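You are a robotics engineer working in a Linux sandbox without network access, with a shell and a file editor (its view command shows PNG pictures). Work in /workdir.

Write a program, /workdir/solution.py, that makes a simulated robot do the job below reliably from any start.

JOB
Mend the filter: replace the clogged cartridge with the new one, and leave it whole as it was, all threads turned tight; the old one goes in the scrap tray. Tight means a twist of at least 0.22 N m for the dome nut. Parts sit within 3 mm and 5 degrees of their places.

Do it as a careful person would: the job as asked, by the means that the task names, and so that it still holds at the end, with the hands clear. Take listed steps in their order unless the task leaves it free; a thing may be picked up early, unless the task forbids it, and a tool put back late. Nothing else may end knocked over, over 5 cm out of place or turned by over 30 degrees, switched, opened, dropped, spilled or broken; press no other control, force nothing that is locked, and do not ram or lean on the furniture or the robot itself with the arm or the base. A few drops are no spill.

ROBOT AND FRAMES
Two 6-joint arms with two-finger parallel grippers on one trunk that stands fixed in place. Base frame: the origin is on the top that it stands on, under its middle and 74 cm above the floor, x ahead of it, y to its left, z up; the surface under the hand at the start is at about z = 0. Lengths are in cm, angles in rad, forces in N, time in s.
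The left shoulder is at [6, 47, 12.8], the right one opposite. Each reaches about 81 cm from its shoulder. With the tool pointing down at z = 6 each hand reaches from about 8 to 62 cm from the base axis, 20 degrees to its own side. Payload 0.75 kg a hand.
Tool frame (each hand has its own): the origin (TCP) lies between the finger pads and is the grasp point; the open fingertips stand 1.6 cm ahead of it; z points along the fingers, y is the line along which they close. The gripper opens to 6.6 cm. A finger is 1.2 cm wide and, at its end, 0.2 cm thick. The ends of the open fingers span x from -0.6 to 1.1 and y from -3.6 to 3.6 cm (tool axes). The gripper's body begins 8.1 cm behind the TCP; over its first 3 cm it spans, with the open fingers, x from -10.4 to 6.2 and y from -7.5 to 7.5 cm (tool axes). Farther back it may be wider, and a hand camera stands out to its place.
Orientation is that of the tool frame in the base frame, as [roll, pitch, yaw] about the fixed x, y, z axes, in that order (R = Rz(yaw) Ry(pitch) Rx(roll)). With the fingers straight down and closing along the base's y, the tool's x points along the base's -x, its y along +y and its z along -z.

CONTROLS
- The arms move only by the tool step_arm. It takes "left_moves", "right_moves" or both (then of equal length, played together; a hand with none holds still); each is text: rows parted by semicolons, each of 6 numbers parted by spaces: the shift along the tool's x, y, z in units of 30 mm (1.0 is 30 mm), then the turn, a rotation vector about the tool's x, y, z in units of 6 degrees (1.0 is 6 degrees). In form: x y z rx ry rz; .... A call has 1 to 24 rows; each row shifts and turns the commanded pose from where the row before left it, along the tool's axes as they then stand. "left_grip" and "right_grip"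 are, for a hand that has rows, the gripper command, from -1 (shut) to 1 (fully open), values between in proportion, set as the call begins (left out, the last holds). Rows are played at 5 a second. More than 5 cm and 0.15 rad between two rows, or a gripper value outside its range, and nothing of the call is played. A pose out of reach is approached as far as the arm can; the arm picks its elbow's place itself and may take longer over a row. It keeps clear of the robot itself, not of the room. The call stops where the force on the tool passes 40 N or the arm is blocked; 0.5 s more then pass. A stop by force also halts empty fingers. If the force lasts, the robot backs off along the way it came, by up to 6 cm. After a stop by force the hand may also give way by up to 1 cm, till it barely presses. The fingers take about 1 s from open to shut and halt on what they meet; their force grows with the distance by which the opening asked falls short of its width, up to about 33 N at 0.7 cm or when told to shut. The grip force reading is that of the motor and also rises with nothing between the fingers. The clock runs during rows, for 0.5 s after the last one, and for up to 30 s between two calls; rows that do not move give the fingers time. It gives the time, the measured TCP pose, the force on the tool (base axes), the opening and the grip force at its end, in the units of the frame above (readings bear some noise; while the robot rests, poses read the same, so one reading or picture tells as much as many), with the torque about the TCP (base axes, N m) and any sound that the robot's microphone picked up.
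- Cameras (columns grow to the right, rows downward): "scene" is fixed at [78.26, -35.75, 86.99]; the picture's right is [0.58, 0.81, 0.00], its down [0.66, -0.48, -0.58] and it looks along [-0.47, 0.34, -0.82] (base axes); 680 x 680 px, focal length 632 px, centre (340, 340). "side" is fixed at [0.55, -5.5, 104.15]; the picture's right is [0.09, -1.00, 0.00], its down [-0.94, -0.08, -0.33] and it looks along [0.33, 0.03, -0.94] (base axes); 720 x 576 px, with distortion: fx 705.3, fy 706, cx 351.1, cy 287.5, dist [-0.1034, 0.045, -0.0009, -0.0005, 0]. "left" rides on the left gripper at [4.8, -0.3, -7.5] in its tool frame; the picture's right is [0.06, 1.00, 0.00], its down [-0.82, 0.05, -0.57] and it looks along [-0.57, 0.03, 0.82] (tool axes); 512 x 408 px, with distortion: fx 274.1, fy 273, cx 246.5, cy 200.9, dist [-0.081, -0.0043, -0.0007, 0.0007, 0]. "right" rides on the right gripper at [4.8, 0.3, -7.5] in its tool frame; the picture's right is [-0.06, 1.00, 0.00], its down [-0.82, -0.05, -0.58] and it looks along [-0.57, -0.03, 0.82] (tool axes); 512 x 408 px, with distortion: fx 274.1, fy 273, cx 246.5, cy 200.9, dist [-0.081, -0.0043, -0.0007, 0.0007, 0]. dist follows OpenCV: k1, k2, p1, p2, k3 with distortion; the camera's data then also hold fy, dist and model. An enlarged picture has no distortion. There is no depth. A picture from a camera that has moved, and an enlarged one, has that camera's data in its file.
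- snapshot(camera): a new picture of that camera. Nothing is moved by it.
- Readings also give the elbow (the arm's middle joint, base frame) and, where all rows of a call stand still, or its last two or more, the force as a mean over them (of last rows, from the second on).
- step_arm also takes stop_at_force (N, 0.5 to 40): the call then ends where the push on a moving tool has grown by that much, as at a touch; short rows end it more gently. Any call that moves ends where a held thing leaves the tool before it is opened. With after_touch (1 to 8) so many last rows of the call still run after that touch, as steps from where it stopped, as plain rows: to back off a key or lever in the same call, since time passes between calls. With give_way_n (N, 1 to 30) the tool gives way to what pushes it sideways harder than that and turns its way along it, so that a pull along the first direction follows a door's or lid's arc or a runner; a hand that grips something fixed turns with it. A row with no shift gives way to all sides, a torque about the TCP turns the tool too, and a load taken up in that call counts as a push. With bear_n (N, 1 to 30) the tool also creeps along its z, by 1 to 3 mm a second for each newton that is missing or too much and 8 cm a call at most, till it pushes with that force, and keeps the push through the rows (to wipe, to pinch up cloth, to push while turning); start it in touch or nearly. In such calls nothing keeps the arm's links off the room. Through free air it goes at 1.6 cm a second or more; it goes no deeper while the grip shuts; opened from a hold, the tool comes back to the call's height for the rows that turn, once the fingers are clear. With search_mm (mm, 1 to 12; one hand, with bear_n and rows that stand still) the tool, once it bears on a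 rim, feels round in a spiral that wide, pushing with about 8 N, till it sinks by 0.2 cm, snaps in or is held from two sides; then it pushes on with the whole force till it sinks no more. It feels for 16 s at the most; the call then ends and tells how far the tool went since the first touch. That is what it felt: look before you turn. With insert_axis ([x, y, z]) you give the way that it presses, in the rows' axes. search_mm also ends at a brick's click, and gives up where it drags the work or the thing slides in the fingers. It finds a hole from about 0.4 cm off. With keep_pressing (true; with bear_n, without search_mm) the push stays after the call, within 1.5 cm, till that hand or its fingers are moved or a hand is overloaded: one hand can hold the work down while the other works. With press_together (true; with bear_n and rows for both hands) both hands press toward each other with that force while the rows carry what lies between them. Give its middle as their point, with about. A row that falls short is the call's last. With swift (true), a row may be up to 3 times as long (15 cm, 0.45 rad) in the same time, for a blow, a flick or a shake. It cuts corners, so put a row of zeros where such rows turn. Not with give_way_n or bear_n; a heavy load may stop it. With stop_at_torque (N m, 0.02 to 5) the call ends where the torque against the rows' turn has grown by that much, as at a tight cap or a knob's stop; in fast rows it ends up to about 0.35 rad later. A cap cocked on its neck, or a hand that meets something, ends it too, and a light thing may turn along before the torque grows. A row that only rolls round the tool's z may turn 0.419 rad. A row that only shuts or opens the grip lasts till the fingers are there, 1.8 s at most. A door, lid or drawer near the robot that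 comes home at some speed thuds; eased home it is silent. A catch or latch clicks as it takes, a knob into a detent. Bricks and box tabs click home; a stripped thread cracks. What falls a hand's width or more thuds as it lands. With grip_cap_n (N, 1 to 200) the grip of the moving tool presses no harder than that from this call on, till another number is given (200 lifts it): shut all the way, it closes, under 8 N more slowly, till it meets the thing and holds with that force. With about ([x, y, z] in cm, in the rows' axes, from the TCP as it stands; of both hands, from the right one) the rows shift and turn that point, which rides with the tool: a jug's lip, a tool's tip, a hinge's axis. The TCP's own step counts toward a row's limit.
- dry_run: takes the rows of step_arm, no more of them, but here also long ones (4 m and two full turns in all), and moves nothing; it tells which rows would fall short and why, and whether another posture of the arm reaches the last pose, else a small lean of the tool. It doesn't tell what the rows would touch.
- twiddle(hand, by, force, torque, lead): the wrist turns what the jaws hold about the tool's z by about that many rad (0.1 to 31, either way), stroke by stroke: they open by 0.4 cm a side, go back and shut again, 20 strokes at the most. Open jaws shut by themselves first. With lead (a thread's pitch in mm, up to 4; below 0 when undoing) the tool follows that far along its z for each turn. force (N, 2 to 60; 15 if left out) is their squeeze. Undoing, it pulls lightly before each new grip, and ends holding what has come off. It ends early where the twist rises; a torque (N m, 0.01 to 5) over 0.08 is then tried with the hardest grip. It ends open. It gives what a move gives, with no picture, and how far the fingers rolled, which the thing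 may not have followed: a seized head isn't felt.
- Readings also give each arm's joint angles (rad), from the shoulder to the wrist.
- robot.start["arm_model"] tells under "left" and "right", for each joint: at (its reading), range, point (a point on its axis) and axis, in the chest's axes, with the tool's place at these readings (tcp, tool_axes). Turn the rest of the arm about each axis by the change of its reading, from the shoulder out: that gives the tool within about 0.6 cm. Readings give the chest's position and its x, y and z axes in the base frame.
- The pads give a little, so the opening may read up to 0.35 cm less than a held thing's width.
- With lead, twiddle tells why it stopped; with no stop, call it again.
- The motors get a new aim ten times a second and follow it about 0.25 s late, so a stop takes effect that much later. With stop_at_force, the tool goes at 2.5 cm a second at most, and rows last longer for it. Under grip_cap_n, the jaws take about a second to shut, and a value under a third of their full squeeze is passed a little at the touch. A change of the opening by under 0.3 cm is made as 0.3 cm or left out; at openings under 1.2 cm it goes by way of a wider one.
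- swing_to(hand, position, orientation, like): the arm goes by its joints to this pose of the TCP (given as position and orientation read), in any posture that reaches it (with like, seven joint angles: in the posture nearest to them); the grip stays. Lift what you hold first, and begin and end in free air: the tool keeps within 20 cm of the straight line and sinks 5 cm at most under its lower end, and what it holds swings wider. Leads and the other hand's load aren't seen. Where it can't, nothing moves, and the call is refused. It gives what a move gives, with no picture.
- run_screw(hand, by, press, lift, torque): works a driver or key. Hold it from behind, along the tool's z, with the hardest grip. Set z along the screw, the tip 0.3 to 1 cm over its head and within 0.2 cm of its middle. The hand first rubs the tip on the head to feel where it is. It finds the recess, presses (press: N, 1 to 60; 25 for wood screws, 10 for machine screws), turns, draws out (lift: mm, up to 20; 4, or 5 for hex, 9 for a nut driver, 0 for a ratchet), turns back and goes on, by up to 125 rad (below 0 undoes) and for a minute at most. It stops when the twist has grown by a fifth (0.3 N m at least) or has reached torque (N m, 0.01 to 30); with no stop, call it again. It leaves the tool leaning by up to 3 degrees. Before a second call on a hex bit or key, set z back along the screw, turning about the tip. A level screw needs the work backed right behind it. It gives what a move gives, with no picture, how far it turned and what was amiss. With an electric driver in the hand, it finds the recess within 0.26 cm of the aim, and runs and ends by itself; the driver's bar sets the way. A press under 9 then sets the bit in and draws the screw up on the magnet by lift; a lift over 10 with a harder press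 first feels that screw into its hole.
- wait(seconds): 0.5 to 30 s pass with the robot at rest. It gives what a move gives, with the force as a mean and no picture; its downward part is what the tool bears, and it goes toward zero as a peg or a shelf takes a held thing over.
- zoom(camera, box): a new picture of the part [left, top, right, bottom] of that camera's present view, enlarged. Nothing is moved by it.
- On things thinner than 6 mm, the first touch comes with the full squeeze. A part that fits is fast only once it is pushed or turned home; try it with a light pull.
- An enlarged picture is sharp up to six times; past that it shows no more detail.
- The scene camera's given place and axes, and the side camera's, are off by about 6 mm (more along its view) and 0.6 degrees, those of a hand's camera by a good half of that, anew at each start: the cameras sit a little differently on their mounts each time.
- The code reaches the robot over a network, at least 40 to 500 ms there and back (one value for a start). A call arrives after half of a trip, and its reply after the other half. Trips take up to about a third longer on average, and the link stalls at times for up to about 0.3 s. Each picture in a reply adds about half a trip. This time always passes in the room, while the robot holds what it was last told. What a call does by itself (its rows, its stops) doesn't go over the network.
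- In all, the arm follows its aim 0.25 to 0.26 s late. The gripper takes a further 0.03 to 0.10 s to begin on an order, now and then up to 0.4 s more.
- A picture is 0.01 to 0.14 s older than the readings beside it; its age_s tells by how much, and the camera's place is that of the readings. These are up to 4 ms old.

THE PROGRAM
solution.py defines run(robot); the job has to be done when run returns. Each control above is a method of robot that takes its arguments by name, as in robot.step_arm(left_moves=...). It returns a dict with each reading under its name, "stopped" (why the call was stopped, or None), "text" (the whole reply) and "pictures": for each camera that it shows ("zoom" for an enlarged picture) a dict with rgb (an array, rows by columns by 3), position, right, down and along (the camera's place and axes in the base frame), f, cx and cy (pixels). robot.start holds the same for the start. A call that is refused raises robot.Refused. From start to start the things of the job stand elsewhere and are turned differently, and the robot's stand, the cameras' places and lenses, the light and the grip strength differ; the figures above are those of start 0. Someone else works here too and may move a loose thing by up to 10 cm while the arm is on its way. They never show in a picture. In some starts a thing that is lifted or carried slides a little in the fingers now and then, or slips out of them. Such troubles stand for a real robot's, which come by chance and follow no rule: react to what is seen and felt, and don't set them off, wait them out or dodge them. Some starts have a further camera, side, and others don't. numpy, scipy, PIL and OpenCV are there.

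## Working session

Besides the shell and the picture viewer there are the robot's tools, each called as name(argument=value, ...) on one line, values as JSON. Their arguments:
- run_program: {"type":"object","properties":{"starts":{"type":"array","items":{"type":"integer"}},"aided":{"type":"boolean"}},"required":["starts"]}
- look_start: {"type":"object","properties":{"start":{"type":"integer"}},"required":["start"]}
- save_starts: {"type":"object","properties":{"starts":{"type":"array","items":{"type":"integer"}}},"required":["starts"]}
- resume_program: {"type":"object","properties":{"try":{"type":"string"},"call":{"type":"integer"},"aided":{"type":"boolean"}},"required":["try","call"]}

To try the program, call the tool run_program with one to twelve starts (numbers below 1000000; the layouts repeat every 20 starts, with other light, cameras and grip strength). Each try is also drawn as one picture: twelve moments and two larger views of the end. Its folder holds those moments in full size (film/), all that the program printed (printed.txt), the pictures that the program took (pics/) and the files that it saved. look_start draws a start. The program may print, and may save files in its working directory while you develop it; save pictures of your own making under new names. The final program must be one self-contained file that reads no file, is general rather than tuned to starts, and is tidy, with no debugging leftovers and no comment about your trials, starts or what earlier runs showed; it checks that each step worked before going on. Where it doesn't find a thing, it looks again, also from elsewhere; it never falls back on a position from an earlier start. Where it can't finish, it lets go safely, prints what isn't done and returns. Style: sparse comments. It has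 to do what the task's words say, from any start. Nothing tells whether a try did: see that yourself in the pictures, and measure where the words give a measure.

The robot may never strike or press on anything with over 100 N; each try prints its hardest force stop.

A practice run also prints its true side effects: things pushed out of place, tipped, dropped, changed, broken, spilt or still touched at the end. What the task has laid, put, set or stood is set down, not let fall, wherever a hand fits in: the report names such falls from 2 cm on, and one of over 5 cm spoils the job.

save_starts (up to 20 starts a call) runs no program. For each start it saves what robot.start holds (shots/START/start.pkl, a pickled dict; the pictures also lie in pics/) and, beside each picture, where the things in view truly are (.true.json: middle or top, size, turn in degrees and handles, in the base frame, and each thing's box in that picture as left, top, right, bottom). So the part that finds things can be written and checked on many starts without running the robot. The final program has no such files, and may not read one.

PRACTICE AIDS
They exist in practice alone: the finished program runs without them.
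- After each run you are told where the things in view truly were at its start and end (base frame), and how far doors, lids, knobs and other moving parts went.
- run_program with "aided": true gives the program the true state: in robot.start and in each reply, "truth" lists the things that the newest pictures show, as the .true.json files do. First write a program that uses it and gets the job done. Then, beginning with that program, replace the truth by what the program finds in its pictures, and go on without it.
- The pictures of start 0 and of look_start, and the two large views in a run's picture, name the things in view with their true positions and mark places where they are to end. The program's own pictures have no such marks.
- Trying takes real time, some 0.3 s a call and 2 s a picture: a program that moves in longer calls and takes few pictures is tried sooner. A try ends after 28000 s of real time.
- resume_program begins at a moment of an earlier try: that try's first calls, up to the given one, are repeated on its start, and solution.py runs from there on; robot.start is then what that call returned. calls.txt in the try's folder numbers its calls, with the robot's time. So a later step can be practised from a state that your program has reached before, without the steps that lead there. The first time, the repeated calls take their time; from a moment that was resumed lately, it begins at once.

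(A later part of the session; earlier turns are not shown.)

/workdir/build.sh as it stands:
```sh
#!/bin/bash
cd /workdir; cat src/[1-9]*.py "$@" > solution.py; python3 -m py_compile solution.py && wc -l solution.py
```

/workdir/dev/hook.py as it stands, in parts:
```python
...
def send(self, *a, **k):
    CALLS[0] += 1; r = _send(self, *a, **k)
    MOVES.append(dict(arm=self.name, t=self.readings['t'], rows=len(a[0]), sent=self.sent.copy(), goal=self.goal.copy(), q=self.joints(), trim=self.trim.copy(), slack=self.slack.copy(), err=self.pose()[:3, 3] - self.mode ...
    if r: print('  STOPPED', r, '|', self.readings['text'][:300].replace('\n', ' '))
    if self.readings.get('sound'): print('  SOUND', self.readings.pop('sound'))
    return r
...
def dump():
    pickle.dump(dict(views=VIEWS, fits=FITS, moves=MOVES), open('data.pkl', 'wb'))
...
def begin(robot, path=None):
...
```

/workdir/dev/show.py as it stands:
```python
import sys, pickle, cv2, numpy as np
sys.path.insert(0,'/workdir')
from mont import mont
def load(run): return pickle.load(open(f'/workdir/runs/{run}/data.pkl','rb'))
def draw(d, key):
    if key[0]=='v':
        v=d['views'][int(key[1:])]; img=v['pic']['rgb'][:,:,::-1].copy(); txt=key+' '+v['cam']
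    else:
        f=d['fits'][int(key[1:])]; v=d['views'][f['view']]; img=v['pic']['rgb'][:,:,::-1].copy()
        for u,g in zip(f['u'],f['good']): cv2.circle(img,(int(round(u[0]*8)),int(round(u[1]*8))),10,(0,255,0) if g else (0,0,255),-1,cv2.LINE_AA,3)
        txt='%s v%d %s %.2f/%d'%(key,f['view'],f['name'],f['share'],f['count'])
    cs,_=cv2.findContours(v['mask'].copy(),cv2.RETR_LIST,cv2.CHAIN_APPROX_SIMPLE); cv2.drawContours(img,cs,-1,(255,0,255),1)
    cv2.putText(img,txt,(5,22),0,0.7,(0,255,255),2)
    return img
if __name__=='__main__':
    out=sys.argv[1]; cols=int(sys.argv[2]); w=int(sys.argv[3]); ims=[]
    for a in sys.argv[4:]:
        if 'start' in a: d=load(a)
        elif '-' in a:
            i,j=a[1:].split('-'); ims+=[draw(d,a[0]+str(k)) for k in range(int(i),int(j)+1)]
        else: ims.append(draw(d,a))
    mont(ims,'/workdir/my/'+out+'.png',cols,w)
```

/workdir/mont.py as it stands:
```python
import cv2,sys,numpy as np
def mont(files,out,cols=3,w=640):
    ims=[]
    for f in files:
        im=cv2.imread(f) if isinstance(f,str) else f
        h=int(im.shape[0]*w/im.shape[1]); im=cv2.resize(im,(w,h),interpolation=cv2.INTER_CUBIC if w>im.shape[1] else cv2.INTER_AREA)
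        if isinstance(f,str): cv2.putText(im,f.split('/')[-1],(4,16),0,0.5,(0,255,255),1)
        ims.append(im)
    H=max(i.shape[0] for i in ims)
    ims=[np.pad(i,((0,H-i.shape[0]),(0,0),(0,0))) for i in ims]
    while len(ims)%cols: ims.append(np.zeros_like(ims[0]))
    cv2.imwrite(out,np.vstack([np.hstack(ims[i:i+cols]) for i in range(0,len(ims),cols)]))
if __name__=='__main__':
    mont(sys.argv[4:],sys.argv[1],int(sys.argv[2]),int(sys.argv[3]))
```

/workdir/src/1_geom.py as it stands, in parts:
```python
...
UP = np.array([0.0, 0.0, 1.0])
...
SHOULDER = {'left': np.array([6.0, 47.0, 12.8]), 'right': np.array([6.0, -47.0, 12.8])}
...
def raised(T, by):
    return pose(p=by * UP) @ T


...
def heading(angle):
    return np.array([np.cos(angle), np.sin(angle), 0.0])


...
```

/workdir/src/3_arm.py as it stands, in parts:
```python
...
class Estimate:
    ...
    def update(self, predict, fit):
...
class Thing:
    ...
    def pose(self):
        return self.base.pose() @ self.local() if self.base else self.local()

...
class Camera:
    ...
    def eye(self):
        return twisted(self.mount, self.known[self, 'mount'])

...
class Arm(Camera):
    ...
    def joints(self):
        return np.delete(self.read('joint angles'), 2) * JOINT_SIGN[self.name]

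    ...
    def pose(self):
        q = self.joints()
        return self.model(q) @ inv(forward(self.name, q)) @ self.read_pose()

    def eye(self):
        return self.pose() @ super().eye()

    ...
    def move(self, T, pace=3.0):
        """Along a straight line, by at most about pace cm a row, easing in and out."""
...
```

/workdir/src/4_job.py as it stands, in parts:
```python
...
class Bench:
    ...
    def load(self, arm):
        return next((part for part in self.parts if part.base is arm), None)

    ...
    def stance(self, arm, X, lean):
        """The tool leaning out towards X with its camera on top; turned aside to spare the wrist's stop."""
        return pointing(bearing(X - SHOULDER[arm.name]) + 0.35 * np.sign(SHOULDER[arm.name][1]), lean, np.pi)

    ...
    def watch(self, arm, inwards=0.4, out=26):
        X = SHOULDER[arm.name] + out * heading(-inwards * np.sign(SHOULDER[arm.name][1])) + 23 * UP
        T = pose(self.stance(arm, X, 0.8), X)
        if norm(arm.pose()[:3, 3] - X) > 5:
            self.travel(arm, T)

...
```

```bash
cd /workdir; grep -v settle runs/014_start16/printed.txt | cut -c1-150 | tail -27;  grep -v settle runs/014_start37/printed.txt | cut -c1-150 | grep dome; python3 dev/show.py a1 4 480 014_start37 f19-20 014_start16 f19-21 f25-27 f31-33 f37
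```

```text
CHECKPOINT nut call 104 t 167.4
  t174 v20 f14 right dome nut ok 1.00/109 jump [0.01 0.01 0.03] at [ 20.96 -10.03   5.56] tilt 1.5 true [21.2, -10.0, 5.6] 6
  t183 v21 f15 right dome nut ok 0.89/132 jump [0.05 0.16 0.04] at [ 20.92 -10.01   0.75] tilt 0.0 true [21.2, -9.9, 0.8] 0
  t189 v22 f16 right filter head ok 0.98/217 jump [-0.14 -0.02 -0.07] at [36.7   0.38  7.95] tilt 0.1 true [37.1, 0.3, 8.0] 0
  t191 v23 f17 right filter head ok 0.97/223 jump [ 0.01 -0.08 -0.05] at [36.71  0.34  7.95] tilt 0.1 true [37.1, 0.3, 8.0] 0
  t198 v24 f18 right filter head ok 0.95/179 jump [ 0.01 -0.06 -0.01] at [36.72  0.31  7.95] tilt 0.1 true [37.1, 0.3, 8.0] 0
  t208 v25 f19 right dome ok 0.82/226 jump [ 0.14  0.12 -0.  ] at [36.68  0.24 22.06] tilt 1.4 true [37.3, 0.2, 22.1] 0
  t215 v26 f20 right dome ok 0.81/232 jump [ 0.01 -0.04 -0.  ] at [ 14.98 -16.14   9.84] tilt 1.5 true [15.4, -16.1, 9.9] 1
  t224 v27 f21 right dome ok 0.81/268 jump [ 0.03 -0.24 -0.01] at [ 15.11 -16.     5.35] tilt 0.0 true [15.4, -16.0, 5.4] 0
  t230 v28 f22 right filter head ok 0.99/214 jump [-0.02 -0.01 -0.02] at [36.73  0.38  7.95] tilt 0.1 true [37.1, 0.3, 8.0] 0
  t232 v29 f23 right filter head ok 0.98/227 jump [ 0.01 -0.03 -0.01] at [36.73  0.38  7.95] tilt 0.1 true [37.1, 0.3, 8.0] 0
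  t240 v30 f24 right filter head ok 0.96/195 jump [ 0.01 -0.03 -0.01] at [36.73  0.37  7.95] tilt 0.1 true [37.1, 0.3, 8.0] 0
  t250 v31 f25 right pressure disc ok 1.00/106 jump [0.18 0.08 0.08] at [36.79  0.26 17.22] tilt 0.6 true [37.2, 0.1, 17.2] 0
  t259 v32 f26 right pressure disc ok 0.99/117 jump [-0. -0. -0.] at [ 35.1  -42.03   5.47] tilt 0.6 true [35.2, -42.1, 5.3] 0
  t270 v33 f27 right pressure disc ok 0.87/130 jump [-0.13 -0.    0.16] at [ 35.16 -41.95   0.61] tilt 0.0 true [35.2, -42.0, 0.6] 0
  t278 v34 f28 right filter head ok 0.96/356 jump [-0.04 -0.03 -0.06] at [36.73  0.36  7.95] tilt 0.1 true [37.1, 0.3, 8.0] 0
  t280 v35 f29 right filter head ok 0.95/277 jump [ 0.05 -0.02 -0.02] at [36.75  0.36  7.95] tilt 0.1 true [37.1, 0.3, 8.0] 0
  t288 v36 f30 right filter head ok 0.93/247 jump [ 0.02 -0.02 -0.  ] at [36.75  0.36  7.95] tilt 0.1 true [37.1, 0.3, 8.0] 0
  t299 v37 f31 right clogged cartridge ok 1.00/146 jump [ 0.07 -0.01  0.04] at [36.68  0.26 20.73] tilt 0.1 true [37.1, 0.1, 20.8] 0
  t306 v38 f32 right clogged cartridge ok 1.00/146 jump [-0.    0.    0.01] at [ 36.45 -22.33   9.4 ] tilt 0.6 true [36.7, -22.4, 9.3] 0
  t316 v39 f33 right clogged cartridge ok 0.84/151 jump [-0.05 -0.06  0.06] at [ 36.6  -22.24   4.4 ] tilt 0.0 true [36.8, -22.4, 4.4] 0
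  t326 v40 f34 left new cartridge ok 0.81/145 jump [0.06 0.13 0.2 ] at [31.11 23.62  4.  ] tilt 0.0 true [31.7, 23.5, 4.0] 0
  t328 v41 f35 left new cartridge ok 0.85/153 jump [-0.01 -0.03  0.  ] at [31.09 23.62  4.  ] tilt 0.0 true [31.7, 23.5, 4.0] 0
  t332 v42 f36 left new cartridge ok 0.78/139 jump [-0.   -0.01 -0.03] at [31.08 23.62  4.  ] tilt 0.0 true [31.7, 23.5, 4.0] 0
  t335 v43 f37 left new cartridge ok 0.81/112 jump [-0.01 -0.04  0.08] at [31.07 23.64  6.11] tilt 0.0 true [31.6, 23.4, 6.0] 0
CHECKPOINT new call 211 t 334.9
                                                                                                                                                      
  t164 v19 f13 right dome nut ok 1.00/111 jump [-0.07  0.14  0.04] at [31.5  -8.03 17.93] tilt 0.5 true [31.3, -8.2, 17.9] 1
  t170 v20 f14 right dome nut ok 1.00/109 jump [0.01 0.01 0.02] at [ 15.1  -17.9    5.58] tilt 0.2 true [15.0, -18.2, 5.5] 1
  t180 v21 f15 right dome nut ok 0.88/130 jump [-0.03 -0.12  0.05] at [ 15.14 -17.74   0.75] tilt 0.0 true [15.0, -18.1, 0.8] 0
  t211 v25 f19 right dome ok 0.82/227 jump [ 0.04  0.07 -0.04] at [31.67 -8.35 21.83] tilt 1.0 true [31.3, -8.3, 21.9] 0
  t220 v26 f20 right dome NO 0.55/155 jump [ 0. -0. -0.] at [ 58.99 -37.99   9.67] tilt 0.3 true [58.9, -37.8, 9.9] 1
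  t220 v26 f21 right dome NO 0.54/154 jump [ 0. -0. -0.] at [ 58.99 -37.99   9.67] tilt 0.3 true [58.9, -37.8, 9.9] 1
<run_path>.Setback: the dome does not lie well in the fingers
```

View /workdir/my/a1.png

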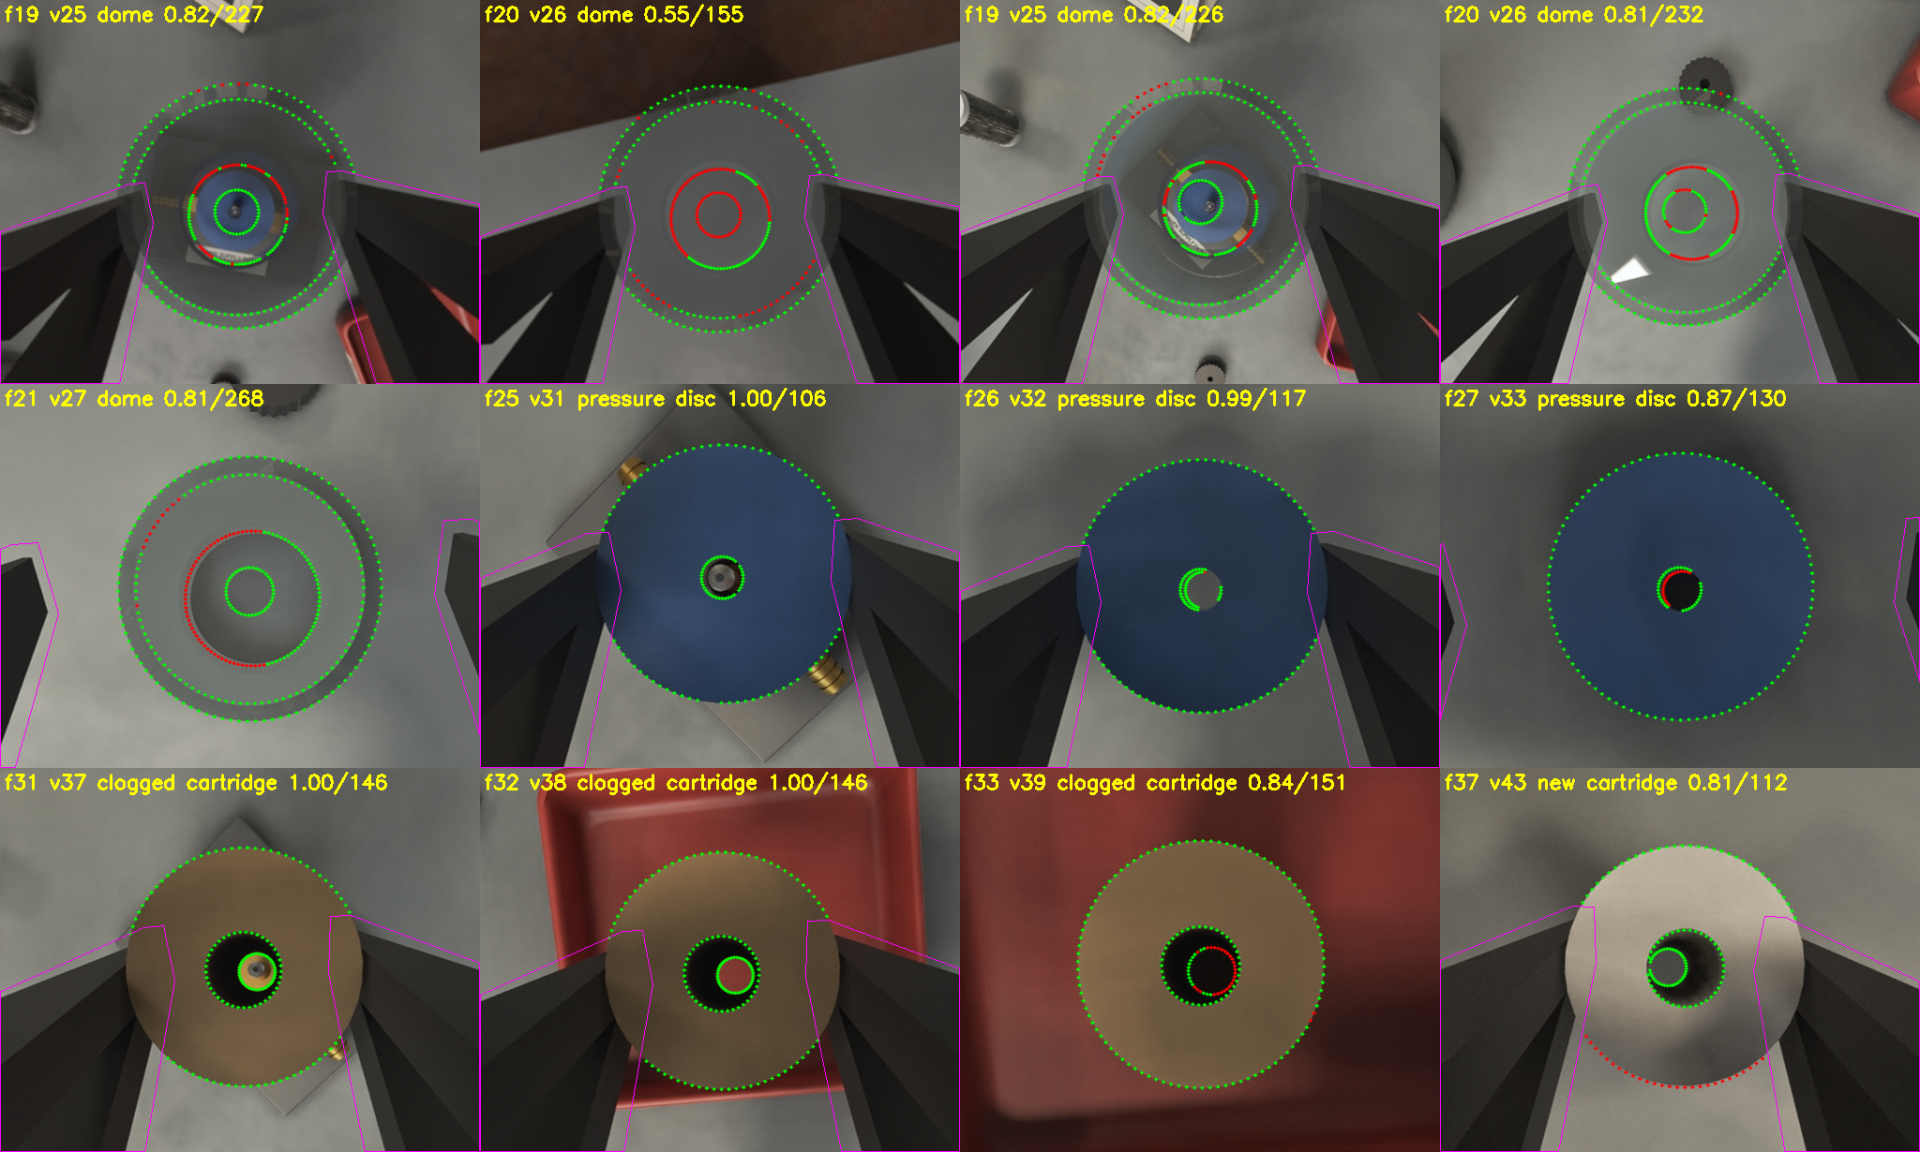

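```bash
cd /workdir && cat > dev/mv.py <<'EOF'
import sys,pickle,numpy as np
d=pickle.load(open(f'/workdir/runs/{sys.argv[1]}/data.pkl','rb')); a,b=float(sys.argv[2]),float(sys.argv[3]); last={}
f=lambda v,w=4:''.join(('%'+str(w)+'d')%round(x) for x in v)
for m in d['moves']:
    p=last.get(m['arm'],m); last[m['arm']]=m
    if a<=m['t']<=b: print('%5.1f %s %2d'%(m['t'],m['arm'][0],m['rows']),'dq',f(np.clip((m['q']-p['q'])[:5]*1e3,-99,99)),'| s-q',f((m['sent']-m['q'])*1e3),'| g-q',f((m['goal']-m['q'])[:5]*1e3),'| mm %5.1f %5.1f %5.1f'%tuple(m['err']*10),'| F',f(m['F']),'Mz %5.2f op %.2f'%(m['M'][2],m['op']))
EOF
python3 dev/mv.py 014_start16 40 112; python3 dev/mv.py 014_start16 228 245
```

```text
 51.4 r 63 dq   99  99 -99  99  99 | s-q    0 -13  -8  -1   2   4 | g-q   -2  -9   1  -2   0 | mm  -0.3   1.2  -5.2 | F   -9 -17  -8 Mz  0.02 op 6.60
 53.3 r  2 dq  -11   0  25 -16 -52 | s-q    0 -12 -15  -6   6  -4 | g-q    2  -8 -16  -5   8 | mm   0.9   0.8  -9.4 | F    6   9   6 Mz  0.00 op 6.60
 54.3 r  2 dq    0   0 -23 -12  17 | s-q    2 -37 -13   2  -1  -4 | g-q    2  -8   7   7  -9 | mm   1.5  -1.4  -3.2 | F    0   1  -5 Mz  0.02 op 6.60
 56.0 r  6 dq    2  52  25   2  14 | s-q    0   5 -31   0  15  -2 | g-q    0  15 -13   5   8 | mm   0.4  -0.9   4.8 | F    1   1   5 Mz  0.03 op 6.60
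 57.8 r  2 dq    0   0   0  -2   0 | s-q   -1   6 -34   3  17  -5 | g-q   -1  15 -14   8   9 | mm   0.1  -0.6   4.1 | F   -5  -8  -2 Mz  0.03 op 6.60
 58.8 r  2 dq    0  27 -30   9  20 | s-q   -2 -11 -14   2   3  -2 | g-q   -1 -12  16  -1 -11 | mm  -0.7   0.8  -1.5 | F  -10 -17  -8 Mz -0.06 op 6.60
 60.9 r  8 dq    0  49  -9   0  15 | s-q   -2 -17  -3   2  -1  -1 | g-q   -1 -17  26  -1 -15 | mm  -0.5   1.1  -2.3 | F  -10 -16  -6 Mz  0.06 op 6.60
 61.9 r  2 dq    0  -2  19   1 -12 | s-q   -3 -47   5   0  -3  -1 | g-q   -1 -15   7  -2  -3 | mm  -0.6   1.2  -7.2 | F   11  16   2 Mz  0.01 op 6.60
 62.9 r  2 dq    0 -16  11  -3  -9 | s-q   -3 -42  -2   0   3  -3 | g-q   -1   1  -4   1   6 | mm  -0.3   0.7  -0.6 | F   13  21   5 Mz -0.03 op 6.60
 63.8 r  2 dq    0   0  -9   0  11 | s-q   -4 -42  -3   0   1  -3 | g-q   -1   1   5   1  -5 | mm  -0.3  -0.5   1.5 | F    8  12   0 Mz -0.04 op 6.60
 64.8 r  2 dq   -2  -2  11   0 -11 | s-q   -3 -40  -4   0   5  -3 | g-q    1   3  -6   1   6 | mm   0.6  -0.4  -0.6 | F   14  23   5 Mz  0.01 op 6.60
 66.5 r  2 dq    0  -1  -6   0   6 | s-q   -3 -20 -16   1   6  -3 | g-q    1   8  -9   1   5 | mm   0.6  -1.2   1.3 | F   -7 -10  -5 Mz -0.05 op 6.60
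 67.5 r  2 dq   -3   0   6   2  -4 | s-q    0  -9 -29   0  14  -1 | g-q    4   8 -15  -1   9 | mm   1.2  -1.6   0.4 | F   -3  -4  -2 Mz  0.05 op 6.60
 68.4 r  2 dq    3   0 -11   0   9 | s-q    1  -4 -28  -1  11   0 | g-q    1   8  -4  -1   0 | mm  -0.1  -1.0   2.7 | F  -11 -17  -6 Mz  0.02 op 6.60
 69.4 r  2 dq    0  10 -12   0   3 | s-q    1  -8 -19  -2   8   0 | g-q    1  -2   8  -1  -3 | mm   0.7   0.1   1.5 | F  -11 -18  -6 Mz  0.03 op 6.60
 70.3 r  2 dq    0  -2   9   0  -8 | s-q    1 -15 -12  -3  11   0 | g-q    1   0  -1  -1   5 | mm   0.5   0.2  -0.9 | F    6   9   4 Mz  0.01 op 6.60
 71.5 r  1 dq    0   2   0   0   5 | s-q    1 -17 -12  -3   6   0 | g-q    1  -2  -1  -1   0 | mm  -0.1   0.0  -1.0 | F  -11 -17  -2 Mz -0.01 op 3.28
 75.1 r 15 dq    2   0  -4  -2   2 | s-q   -1 -17  -8  -1   4 -15 | g-q   -1  -2   3   1  -2 | mm  -0.3   0.2  -0.1 | F   10  14  11 Mz  0.00 op 3.20
 76.6 r  1 dq    0  -7   9  -2  -2 | s-q   -1 -10 -17   1   6 -13 | g-q   -1   5  -6   3   0 | mm  -0.7  -0.9   0.6 | F   -9 -14  -6 Mz -0.02 op 5.00
 80.3 r 15 dq    0  11  -9   2   3 | s-q   -1 -21  -8  -1   3  -1 | g-q   -1  -6   3   1  -3 | mm  -0.1   0.1  -2.9 | F    9  11   5 Mz  0.03 op 5.00
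 82.0 r  2 dq    0   1 -17  -5   4 | s-q    0 -35  13   2  -7  -6 | g-q   -1 -10  24   5 -12 | mm   1.1   0.4   1.5 | F    8  12   5 Mz  0.02 op 5.00
 83.0 r  2 dq    0  -5  26   3 -14 | s-q    0 -40   3   5  -1  -9 | g-q   -1  -5  -2   2   2 | mm   0.2   0.6  -4.2 | F   14  21   6 Mz -0.07 op 4.98
 83.9 r  2 dq    0  -2   2   5   0 | s-q    0 -41  -4   2   3  -6 | g-q   -1  -3  -4  -3   2 | mm  -1.1   0.9  -2.7 | F   14  22   5 Mz -0.03 op 5.00
 84.9 r  2 dq    0  -5   1   2  -2 | s-q    0 -38 -15  -3   8  -4 | g-q   -1   2  -5  -5   4 | mm  -1.5   1.2  -0.9 | F    7  12  -1 Mz  0.02 op 5.00
 85.8 r  2 dq    0   0  -7  -5  11 | s-q    0 -31 -11  -3   1  -3 | g-q   -1   2   2   0  -7 | mm  -1.4  -0.6   1.1 | F   -3  -5  -5 Mz  0.02 op 5.00
 86.8 r  2 dq    0   0   2   0 -11 | s-q    0 -23  -9  -3   3  -1 | g-q   -1   2   0   0   4 | mm  -0.4   1.2   1.1 | F    4   5   2 Mz -0.02 op 5.00
 88.0 r  1 dq    0   0 -10  -2   7 | s-q    0 -23   1  -1  -4   1 | g-q   -1   2  10   2  -3 | mm  -0.2   0.7   3.9 | F    4   7   6 Mz  0.02 op 3.22
 91.5 r 15 dq    0  -5  10  -2  -5 | s-q    0 -18  -9   1   1 -18 | g-q   -1   7   0   4   2 | mm   0.0   0.3   3.6 | F   -3  -3   0 Mz -0.04 op 3.18
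 92.9 r  1 dq    0  -4   4   0   2 | s-q    0 -14 -13   1  -1 -14 | g-q   -1  11  -4   4   0 | mm  -0.5  -0.7   5.0 | F   -9 -15  -6 Mz -0.02 op 4.98
 96.5 r 15 dq    0   0   7  -1  -7 | s-q    0 -14 -20   2   6   7 | g-q   -1  11 -11   5   7 | mm  -0.1  -0.3   2.7 | F   -6 -11  -5 Mz  0.05 op 4.98
 98.2 r  2 dq    2   9 -34   1  21 | s-q   -2 -20   5   0  -7  -5 | g-q   -2   3  17   3  -9 | mm   0.0  -0.2   6.6 | F  -12 -18  -6 Mz -0.03 op 4.98
 99.2 r  2 dq   -2  -2  44   2 -23 | s-q   -3 -11 -17   2   6  -5 | g-q    0   5 -27   1  14 | mm  -0.6  -0.7  -5.5 | F    6  10  10 Mz  0.01 op 4.98
100.2 r  2 dq    0   0 -28   4  16 | s-q   -3  -8 -19   0   4  -5 | g-q    0   5   1  -3  -2 | mm  -0.4  -0.2   2.2 | F  -11 -16  -7 Mz -0.02 op 4.98
101.1 r  2 dq   -2   2  -2   0   0 | s-q   -1  -7 -17  -3   1  -5 | g-q    2   3   3  -3  -2 | mm  -0.2  -0.1   2.0 | F   -9 -14  -4 Mz -0.02 op 4.98
102.1 r  2 dq    0   5  -5  -6   3 | s-q    1 -10  -5   0  -4  -5 | g-q    2  -2   8   3  -5 | mm   0.8  -0.3   0.2 | F   -8 -13  -4 Mz  0.03 op 4.98
103.0 r  2 dq    2   4 -10   0   7 | s-q    1 -24  16   4 -16  -3 | g-q    0  -6  18   3 -12 | mm  -0.0   0.1   1.6 | F  -11 -18  -6 Mz -0.02 op 4.98
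104.2 r  1 dq    0  -2   1   2  -2 | s-q    1 -22  15   2 -14   0 | g-q    0  -4  17   1 -10 | mm   0.1   0.4   1.6 | F    4   6   7 Mz  0.02 op 3.22
107.8 r 15 dq   -2  -9  25   4 -17 | s-q    3 -13 -10  -2   3 -12 | g-q    2   5  -8  -3   7 | mm   0.3   0.3  -0.1 | F    3   6   8 Mz -0.07 op 3.20
109.3 r  1 dq    0  -5   5  -2   0 | s-q    3  -8 -15   0   3 -10 | g-q    2  10 -13  -1   7 | mm  -0.2  -0.6   0.6 | F   -9 -14  -6 Mz -0.02 op 4.98
229.7 r 15 dq  -99  99 -99  89  99 | s-q   -9  -8 -17   8   2  -7 | g-q   -5   4  -9   8   1 | mm  -1.7  -0.2  -1.0 | F   -7 -13  -6 Mz  0.05 op 6.58
232.3 r  7 dq   -4  -5  99 -23 -99 | s-q   -2 -29  -1  -2   3   5 | g-q    1  -6  -3   1   6 | mm   1.1  -0.1  -4.3 | F    7  11   2 Mz -0.07 op 6.58
235.8 r 12 dq   -2  10  99 -21 -99 | s-q   -1  -9  -4  -1   1   2 | g-q    3   4  -6   1   4 | mm   0.7  -1.1   0.2 | F    1   1   4 Mz -0.07 op 6.58
236.9 r  2 dq    4   7  -7   0  10 | s-q   -2 -13 -10   0  -4   1 | g-q   -1  -3   1   1  -6 | mm  -0.4  -0.7  -2.0 | F   -6 -12  -3 Mz  0.07 op 6.58
237.8 r  2 dq    0   2  -2  -2  -5 | s-q   -3 -28  -5   4  -6  -5 | g-q   -1  -5   3   3  -1 | mm   0.6   0.5  -1.2 | F    1   3  -1 Mz -0.05 op 6.58
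238.8 r  2 dq    0  -2   3   4  -5 | s-q   -5 -39   0   3  -1  -2 | g-q   -1  -3   0  -1   4 | mm  -0.0   1.2  -2.0 | F    7  14   1 Mz -0.02 op 6.58
239.7 r  2 dq   -2  -3   4  -2   0 | s-q   -5 -38  -4   5   4  -4 | g-q    1   0  -4   1   4 | mm  -0.1  -0.2  -0.9 | F    8  14   0 Mz -0.03 op 6.58
241.2 r  2 dq   -2  -2   0   7   5 | s-q   -4 -36  -4   1  -1  -1 | g-q    2   2  -4  -4  -1 | mm  -0.8  -0.9  -1.2 | F    2   3  -4 Mz  0.05 op 6.58
242.2 r  2 dq    0   0   0  -3   0 | s-q   -2 -30 -12   0  -2  -3 | g-q    2   2  -4  -1  -1 | mm  -0.3  -1.2  -0.8 | F    1   0  -3 Mz -0.04 op 6.58
243.2 r  2 dq    0   0 -11   3   0 | s-q    0 -24  -7  -3  -3  -1 | g-q    2   2   7  -4  -1 | mm   0.6   1.2   3.2 | F   -4  -6  -4 Mz  0.05 op 6.58
244.1 r  2 dq    6   0  11 -12  -7 | s-q   -4 -17  -2   5   2  -6 | g-q   -4   2  -4   8   6 | mm  -1.3   1.0   0.3 | F    1   5   4 Mz -0.06 op 6.58
```

```bash
cd /workdir && cat > dev/t3.py <<'EOF'
def run(robot):
    j = begin(robot); a = j.right
    try:
        j.watch(j.left)
        for d, lean in ((50, 0.5), (56, 0.0)):
            X = SHOULDER['right'] + d * heading(0.4) + 5 * UP
            T = pose(j.stance(a, X, lean), X)
            a.move(raised(T, 5)); a.move(T, 1)
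            for n in (1, 2, 6):
                for k in range(8): a.send([a.sent] * n)
            for k in range(3):
                j.readings.update(robot.wait(seconds=0.5)); print(a.joints() * 1000)
    finally: dump()
EOF
./build.sh dev/hook.py dev/t3.py
```

```text
1106 solution.py
```

run_program(starts=[16], aided=true)

```text
start 16: the program ran to its end; ended at 87 s after 61 calls; force stops 0; side effects: none; picture: runs/015_start16/film.png
truly, at the start (base frame, cm): filter head middle [37.1, 0.3, 8.0], turned -102.0 degrees; new cartridge middle [31.7, 23.5, 4.0], turned -118.0 degrees; pressure disc middle [37.1, 0.3, 13.4], turned -102.0 degrees; filter dome middle [37.1, 0.3, 9.4], turned -102.0 degrees; dome nut middle [37.1, 0.3, 15.4], turned -102.0 degrees; clogged cartridge middle [37.1, 0.3, 8.8], turned -102.0 degrees; scrap top [38.4, -21.9, 0.4], turned -69.0 degrees; scrap tray middle [38.4, -21.9, 1.8], turned -69.0 degrees; filter leaflet middle [59.1, 32.4, 13.3], turned -90.0 degrees
truly, at the end (base frame, cm): filter head middle [37.1, 0.3, 8.0], turned -102.0 degrees; new cartridge middle [31.7, 23.5, 4.0], turned -118.0 degrees; pressure disc middle [37.1, 0.3, 13.4], turned -102.0 degrees; filter dome middle [37.1, 0.3, 9.4], turned -102.0 degrees; dome nut middle [37.1, 0.3, 15.4], turned -102.0 degrees; clogged cartridge middle [37.1, 0.3, 8.8], turned -102.0 degrees; scrap top [38.4, -21.9, 0.4], turned -69.0 degrees; scrap tray middle [38.4, -21.9, 1.8], turned -69.0 degrees; filter leaflet middle [59.1, 32.4, 13.3], turned -90.0 degrees
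[  480.   204.  1573.  -251.   932. -2608.]
[  480.   204.  1573.  -251.   932. -2608.]
[  480.   204.  1573.  -251.   932. -2608.]
[  400.   792.   525.     2.  1751. -2796.]
[  400.   792.   525.     2.  1751. -2796.]
[  400.   792.   525.     2.  1751. -2796.]
```

```bash
cd /workdir && python3 dev/mv.py 015_start16 0 200 | cut -c1-67,96-140
```

```text
  9.7 l 42 dq    0   0   0   0   0 | s-q   10  -8  -2  -3  -8  12 |mm  -3.7   2.1   2.3 | F    1  -2   4 Mz  0.1
 19.0 r 41 dq    0   0   0   0   0 | s-q   -4  -7  -3   0   1  -5 |mm  -0.5   0.9  -2.8 | F    1   1   4 Mz -0.0
 21.4 r  9 dq   -2  21  99 -22 -99 | s-q   -2  -8   1  -2  -3   3 |mm  -0.3   0.4  -2.2 | F    1   1   4 Mz -0.0
 22.1 r  1 dq    0   0   0   0   0 | s-q   -2  -8   1  -2  -3   3 |mm  -0.4   0.4  -2.4 | F    2   1   4 Mz -0.0
 22.9 r  1 dq    0   0   0   0   0 | s-q   -2  -8   1  -2  -3   3 |mm  -0.4   0.3  -2.7 | F    1   1   4 Mz -0.0
 23.6 r  1 dq    0   0   2   0   0 | s-q   -2  -8  -1  -2  -3   3 |mm  -0.5   0.3  -2.7 | F    1   1   4 Mz -0.0
 24.4 r  1 dq    0   0   0   0   0 | s-q   -2  -8  -1  -2  -3   3 |mm  -0.5   0.2  -2.9 | F    1   0   4 Mz -0.0
 25.1 r  1 dq    0   0   0   0   0 | s-q   -2  -8  -1  -2  -3   3 |mm  -0.5   0.2  -3.1 | F    0   0   3 Mz -0.0
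 25.9 r  1 dq    0   0   0   0   0 | s-q   -2  -8  -1  -2  -3   3 |mm  -0.6   0.1  -3.2 | F    0   1   4 Mz -0.0
 26.6 r  1 dq    0   0   0   0   0 | s-q   -2  -8  -1  -2  -3   3 |mm  -0.7   0.1  -3.4 | F    1   0   3 Mz -0.0
 27.4 r  1 dq    0   0   0   0   0 | s-q   -2  -8  -1  -2  -3   3 |mm  -0.7  -0.0  -3.6 | F    0   0   3 Mz -0.0
 28.4 r  2 dq    0   0   2   0   0 | s-q   -2  -8  -3  -2  -3   3 |mm  -0.8  -0.0  -3.8 | F    0   0   3 Mz -0.0
 29.3 r  2 dq    0   1   0   0   0 | s-q   -2  -9  -3  -2  -3   3 |mm  -0.8  -0.2  -4.2 | F   -1   0   2 Mz -0.0
 30.4 r  2 dq    0   0   0   0   0 | s-q   -2  -9  -3  -2  -3   3 |mm  -0.8  -0.2  -4.4 | F    0   0   2 Mz -0.0
 31.4 r  2 dq    0   0   0   0   0 | s-q   -2  -9  -3  -2  -3   3 |mm  -0.8  -0.3  -4.5 | F   -1   0   2 Mz -0.0
 32.3 r  2 dq    0   0   0   0   0 | s-q   -2  -9  -3  -2  -3   3 |mm  -0.8  -0.3  -4.7 | F   -1   1   3 Mz -0.0
 33.3 r  2 dq    0   0   0   0  -2 | s-q   -2  -9  -3  -2  -1   3 |mm  -0.7  -0.1  -4.8 | F    0   0   2 Mz -0.0
 34.2 r  2 dq    0   0   0   0   0 | s-q   -2  -9  -3  -2  -1   3 |mm  -0.8  -0.1  -5.0 | F    0   0   1 Mz -0.0
 35.2 r  2 dq    0   0   2   0   0 | s-q   -2  -9  -5  -2  -1   3 |mm  -0.8  -0.1  -5.1 | F   -1   0   2 Mz -0.0
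 37.0 r  6 dq    0   0   0   0   0 | s-q   -2  -9  -5  -2  -1   3 |mm  -0.8  -0.2  -5.3 | F    0  -1   1 Mz -0.0
 38.7 r  6 dq    0   0   0   0   0 | s-q   -2  -9  -5  -2  -1   3 |mm  -0.8  -0.6  -5.4 | F   -2   1   1 Mz  0.0
 40.5 r  6 dq    0   0   0   0   0 | s-q   -2  -9  -5  -2  -1   3 |mm  -0.8  -0.6  -5.6 | F    0   0   1 Mz  0.0
 42.2 r  6 dq    0   2   0   0   0 | s-q   -2 -11  -5  -2  -1   3 |mm  -0.8  -0.7  -5.8 | F   -1   0   1 Mz  0.0
 44.0 r  6 dq    0   0   0   0   0 | s-q   -2 -11  -5  -2  -1   3 |mm  -0.8  -0.7  -5.9 | F   -2  -1   1 Mz  0.0
 45.7 r  6 dq    0   0   0   0   0 | s-q   -2 -11  -5  -2  -1   3 |mm  -0.8  -0.9  -5.9 | F    0   0   0 Mz  0.0
 47.5 r  6 dq    0   0   0   0   0 | s-q   -2 -11  -5  -2  -1   3 |mm  -0.8  -0.9  -6.1 | F   -1  -1   1 Mz  0.0
 49.2 r  6 dq    0   0   0   0   0 | s-q   -2 -11  -5  -2  -1   3 |mm  -0.7  -0.9  -6.2 | F   -1  -1   1 Mz  0.0
 53.9 r  5 dq  -80  99 -99  99  99 | s-q   -1  22 -74   4  36  -3 |mm  -1.6  -1.7  -5.4 | F  -18  -8  -9 Mz -0.0
 56.3 r  9 dq   -2  99 -50   4  59 | s-q    1  -4 -21   0   8   2 |mm   0.0  -0.4  -3.1 | F  -15  -6  -4 Mz -0.0
 57.1 r  1 dq    0   0   0   0   0 | s-q    1  -4 -21   0   8   2 |mm   0.1  -0.4  -3.1 | F  -14  -5  -4 Mz  0.0
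 57.8 r  1 dq    0   0   0   0   0 | s-q    1  -4 -21   0   8   2 |mm   0.1  -0.4  -3.1 | F  -14  -6  -4 Mz  0.0
 58.6 r  1 dq    0   0   0   0   0 | s-q    1  -4 -21   0   8   2 |mm   0.2  -0.4  -3.1 | F  -13  -6  -4 Mz  0.0
 59.3 r  1 dq    0   0   0   0   0 | s-q    1  -4 -21   0   8   2 |mm   0.2  -0.3  -3.2 | F  -13  -4  -4 Mz  0.0
 60.1 r  1 dq    0   0  -2   0   0 | s-q    1  -4 -19   0   8   2 |mm   0.3  -0.3  -3.2 | F  -12  -6  -3 Mz -0.0
 60.8 r  1 dq    0   0   0   0   0 | s-q    1  -4 -19   0   8   2 |mm   0.3  -0.3  -3.2 | F  -10  -4  -3 Mz  0.0
 61.6 r  1 dq    0   2   0   0   0 | s-q    1  -6 -19   0   8   2 |mm   0.4  -0.3  -3.3 | F  -10  -4  -3 Mz  0.0
 62.4 r  1 dq    0  -2   0   0  -2 | s-q    1  -4 -19   0  10   2 |mm   0.5  -0.2  -3.4 | F    2   1   2 Mz  0.0
 63.3 r  2 dq    2   2   2   0   0 | s-q   -1  -6 -21   0  10   2 |mm   0.5  -0.2  -3.5 | F    2   1   2 Mz  0.0
 64.3 r  2 dq    0   0   0   0   0 | s-q   -1  -6 -21   0  10   2 |mm   0.3  -0.3  -3.9 | F    2   0   2 Mz  0.0
 65.2 r  2 dq    0   0   0   0   0 | s-q   -1  -6 -21   0  10   2 |mm   0.3  -0.3  -4.0 | F    0   1   1 Mz  0.0
 66.2 r  2 dq    0   0   0   0   0 | s-q   -1  -6 -21   0  10   2 |mm   0.3  -0.3  -4.2 | F    1  -1   2 Mz  0.0
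 67.1 r  2 dq    0   0   0   0   0 | s-q   -1  -6 -21   0  10   2 |mm   0.3  -0.3  -4.3 | F    0   0   2 Mz -0.0
 68.1 r  2 dq    0   0   0   0   0 | s-q   -1  -6 -21   0  10   2 |mm   0.3  -0.3  -4.4 | F   -1   1   2 Mz  0.0
 69.0 r  2 dq    0   0   0   0  -1 | s-q   -1  -6 -21   0  11   2 |mm   0.6  -0.3  -4.6 | F   -1   0   2 Mz  0.0
 70.1 r  2 dq    0   0   0   0   0 | s-q   -1  -6 -21   0  11   2 |mm   0.6  -0.3  -4.7 | F   -1   0   1 Mz  0.0
 71.8 r  6 dq    0   0   0   0   0 | s-q   -1  -6 -21   0  11   2 |mm   0.6  -0.3  -4.9 | F    0   0   1 Mz  0.0
 73.6 r  6 dq    0   0   1   0   0 | s-q   -1  -6 -22   0  11   2 |mm   0.6  -0.3  -5.1 | F    0  -1   0 Mz  0.0
 75.4 r  6 dq    0   0   0   0   0 | s-q   -1  -6 -22   0  11   2 |mm   0.5  -0.1  -5.1 | F    0   0   1 Mz  0.0
 77.1 r  6 dq    0   1   0   0   0 | s-q   -1  -7 -22   0  11   2 |mm   0.5  -0.1  -5.3 | F   -1   0   1 Mz  0.0
 78.9 r  6 dq    0   0   0   0   0 | s-q   -1  -7 -22   0  11   2 |mm   0.5  -0.1  -5.4 | F   -1  -1   1 Mz  0.0
 80.6 r  6 dq    0   0   0   0   0 | s-q   -1  -7 -22   0  11   2 |mm   0.6   0.0  -5.5 | F   -1   0   1 Mz -0.0
 82.4 r  6 dq    0   0   0   0   0 | s-q   -1  -7 -22   0  11   2 |mm   0.5   0.0  -5.8 | F   -1   0   1 Mz  0.0
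 84.1 r  6 dq    0   0   0   0   0 | s-q   -1  -7 -22   0  11   2 |mm   0.5   0.0  -5.9 | F   -1   0   1 Mz  0.0
```

```bash
cd /workdir && cat > dev/t3.py <<'EOF'
def run(robot):
    j = begin(robot); a = j.right
    try:
        j.watch(j.left)
        for d, lean in ((56, 0.0),):
            X = SHOULDER['right'] + d * heading(0.4) + 5 * UP
            T = pose(j.stance(a, X, lean), X)
            a.move(raised(T, 5)); a.move(T, 1)
            for e in (1e-4, 1e-3, 1e-2, 1e-1):
                for k in range(7): a.send([a.sent + e * np.eye(6)[5]] * 2)
            for k in range(7): a.send([a.sent + 0.1 * (i + 1) * np.eye(6)[5] for i in range(5)])
    finally: dump()
EOF
./build.sh dev/hook.py dev/t3.py
```

```text
1105 solution.py
```

run_program(starts=[16], aided=true)

```text
start 16: the program ran to its end; ended at 59 s after 40 calls; force stops 0; side effects: none; picture: runs/016_start16/film.png
truly, at the start (base frame, cm): filter head middle [37.1, 0.3, 8.0], turned -102.0 degrees; new cartridge middle [31.7, 23.5, 4.0], turned -118.0 degrees; pressure disc middle [37.1, 0.3, 13.4], turned -102.0 degrees; filter dome middle [37.1, 0.3, 9.4], turned -102.0 degrees; dome nut middle [37.1, 0.3, 15.4], turned -102.0 degrees; clogged cartridge middle [37.1, 0.3, 8.8], turned -102.0 degrees; scrap top [38.4, -21.9, 0.4], turned -69.0 degrees; scrap tray middle [38.4, -21.9, 1.8], turned -69.0 degrees; filter leaflet middle [59.1, 32.4, 13.3], turned -90.0 degrees
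truly, at the end (base frame, cm): filter head middle [37.1, 0.3, 8.0], turned -102.0 degrees; new cartridge middle [31.7, 23.5, 4.0], turned -118.0 degrees; pressure disc middle [37.1, 0.3, 13.4], turned -102.0 degrees; filter dome middle [37.1, 0.3, 9.4], turned -102.0 degrees; dome nut middle [37.1, 0.3, 15.4], turned -102.0 degrees; clogged cartridge middle [37.1, 0.3, 8.8], turned -102.0 degrees; scrap top [38.4, -21.9, 0.4], turned -69.0 degrees; scrap tray middle [38.4, -21.9, 1.8], turned -69.0 degrees; filter leaflet middle [59.1, 32.4, 13.3], turned -90.0 degrees
```

```bash
cd /workdir && python3 dev/mv.py 016_start16 0 200 | cut -c1-67,96-140
```

```text
  9.6 l 42 dq    0   0   0   0   0 | s-q   10  -8  -3  -5  -6  12 |mm  -3.8   1.9   2.5 | F    1  -3   6 Mz  0.1
 18.9 r 41 dq    0   0   0   0   0 | s-q   -2  -8 -15   1   5  -7 |mm   0.1   0.9  -3.9 | F  -18  -7  -8 Mz -0.0
 21.3 r  9 dq    0  87  -2   0  32 | s-q   -2  -9 -10   1   4  -5 |mm   0.6   0.3  -2.9 | F    6   2   5 Mz  0.0
 22.2 r  2 dq    0   0   0   0   0 | s-q   -2  -9 -10   1   4  -4 |mm   0.5   0.3  -3.2 | F    5   3   4 Mz -0.0
 23.2 r  2 dq    0   0   2   0   0 | s-q   -2  -9 -12   1   4  -4 |mm   0.5   0.3  -3.4 | F    4   2   4 Mz  0.0
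 24.1 r  2 dq    0   0   0   0   0 | s-q   -2  -9 -12   1   4  -4 |mm   0.3   0.1  -3.5 | F    4   2   4 Mz -0.0
 25.1 r  2 dq    0   0   0   0  -2 | s-q   -2  -9 -12   1   6  -4 |mm   0.3   0.1  -3.7 | F    4   2   4 Mz  0.0
 26.0 r  2 dq    0   0   0   0   0 | s-q   -2  -9 -12   1   6  -4 |mm   0.3   0.1  -3.9 | F    3   2   2 Mz -0.0
 27.0 r  2 dq   -1   0   0   0   0 | s-q   -1  -9 -12   1   6  -4 |mm   0.4   0.1  -4.1 | F    2   1   2 Mz -0.0
 27.9 r  2 dq    0   0   2   0   0 | s-q   -1  -9 -14   1   6  -4 |mm   0.4   0.1  -4.2 | F    2   1   3 Mz  0.0
 28.9 r  2 dq    0   0   3   0   0 | s-q   -1  -9 -17   1   6  -3 |mm   0.3   0.0  -5.3 | F    8   3   5 Mz -0.0
 29.9 r  2 dq    0   0   0   0  -2 | s-q   -1  -9 -17   1   8  -2 |mm   0.2   0.0  -5.5 | F   10   3   4 Mz  0.0
 30.8 r  2 dq    0   0   2   0   0 | s-q   -1  -9 -19   1   8  -1 |mm   0.3  -0.2  -5.8 | F    9   4   4 Mz -0.0
 32.0 r  2 dq    0   0  -2   0   2 | s-q   -1  -9 -17   1   6   0 |mm   0.2  -0.3  -5.8 | F  -13  -5  -6 Mz  0.0
 32.9 r  2 dq    0   0  -2   0   2 | s-q   -1  -9 -15   1   4   1 |mm   0.0  -0.4  -5.4 | F   -3  -1   0 Mz -0.0
 33.9 r  2 dq    0   0   0   0   0 | s-q   -1  -9 -15   1   4   2 |mm   0.1  -0.4  -5.4 | F   -3  -1  -1 Mz  0.0
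 34.9 r  2 dq    0   0   0   0   0 | s-q   -1  -9 -15   1   4   3 |mm   0.1  -0.4  -5.5 | F   -2  -1   0 Mz -0.0
 35.8 r  2 dq    0   9 -17   0  14 | s-q   -1 -18   2   1 -10   8 |mm   0.0  -0.3  -4.1 | F  -19  -8  -6 Mz  0.0
 36.8 r  2 dq    0   5 -14   2   8 | s-q   -1 -23  16  -1 -18   4 |mm   0.2  -0.2  -3.7 | F  -18  -7  -6 Mz  0.0
 37.7 r  2 dq    0  -2  24  -3 -22 | s-q   -1 -21  -8   2   4   2 |mm   1.5   0.0  -9.9 | F   15   7   5 Mz  0.0
 38.7 r  2 dq    0   2  -1   1   1 | s-q   -1 -23  -7   1   3   6 |mm   1.1   0.3  -9.9 | F   -4  -2  -3 Mz -0.0
 39.6 r  2 dq    0  -2   1  -3   0 | s-q   -1 -21  -8   4   3   1 |mm   1.3  -0.4  -9.8 | F    5   3   1 Mz  0.0
 40.6 r  2 dq    0   0   0   2   2 | s-q   -1 -21  -8   2   1   7 |mm   0.8  -0.5  -9.7 | F    2   2  -1 Mz -0.0
 41.5 r  2 dq    0   2 -10   1   9 | s-q   -1 -23   2   1  -8   1 |mm   0.4  -0.4  -7.1 | F  -15  -7  -6 Mz  0.0
 42.5 r  2 dq    0   0   0   0  -2 | s-q   -1 -23   2   1  -6   0 |mm   0.6  -0.5  -7.1 | F    0   0   0 Mz  0.0
 43.5 r  2 dq    0   0   0   0   0 | s-q   -1 -23   2   1  -6   3 |mm   0.8  -0.4  -7.1 | F    1   1   1 Mz  0.0
 44.4 r  2 dq    0   0   0  -1  -2 | s-q   -1 -23   2   2  -4   3 |mm   0.9  -0.6  -7.1 | F    2   0   2 Mz  0.0
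 45.4 r  2 dq    0   0  10   0  -3 | s-q   -1 -23  -8   2  -1   4 |mm   0.8  -0.6 -10.1 | F   -7  -2  -4 Mz  0.0
 46.3 r  2 dq    0  -2   2   0  -2 | s-q   -1 -21 -10   2   1   6 |mm   0.9  -0.5 -10.3 | F   -6  -2  -3 Mz  0.0
 47.3 r  2 dq    0   0   0   0  -2 | s-q   -1 -21 -10   2   3   1 |mm   0.9  -0.3 -10.5 | F   -6  -2  -3 Mz  0.0
 48.2 r  2 dq    0   2 -12   1   9 | s-q   -1 -23   2   1  -6   3 |mm   0.5  -0.2  -7.4 | F  -15  -6  -6 Mz  0.0
 49.8 r  5 dq    0   0  -4  -1   0 | s-q   -1 -23   6   2  -6   4 |mm   1.8  -0.3  -6.2 | F    9   4   5 Mz  0.0
 51.3 r  5 dq    0   0  -7   0   9 | s-q   -1 -23  13   2 -15   5 |mm   0.6  -0.7  -4.4 | F  -10  -4  -2 Mz  0.0
 52.9 r  5 dq    0   2   6   1  -5 | s-q   -1 -25   7   1 -10   2 |mm   0.7  -0.4  -6.6 | F  -17  -6  -6 Mz -0.0
 54.5 r  5 dq    0   0   0   2   0 | s-q   -1 -25   7  -1 -10   7 |mm   0.7  -0.2  -6.4 | F   -1   0   0 Mz  0.0
 56.1 r  5 dq    0   2 -14  -2  10 | s-q   -1 -27  21   1 -20   4 |mm   0.8  -0.2  -3.0 | F    0   0   2 Mz  0.0
 57.6 r  5 dq    0   1  24   4 -21 | s-q   -1 -28  -3  -3   1   5 |mm   1.5   0.6 -11.5 | F   17   7   5 Mz  0.0
 59.2 r  5 dq    0   0   7  -2  -3 | s-q   -1 -28 -10  -1   4   2 |mm   1.3   0.0 -13.7 | F   19   7   5 Mz  0.0
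```

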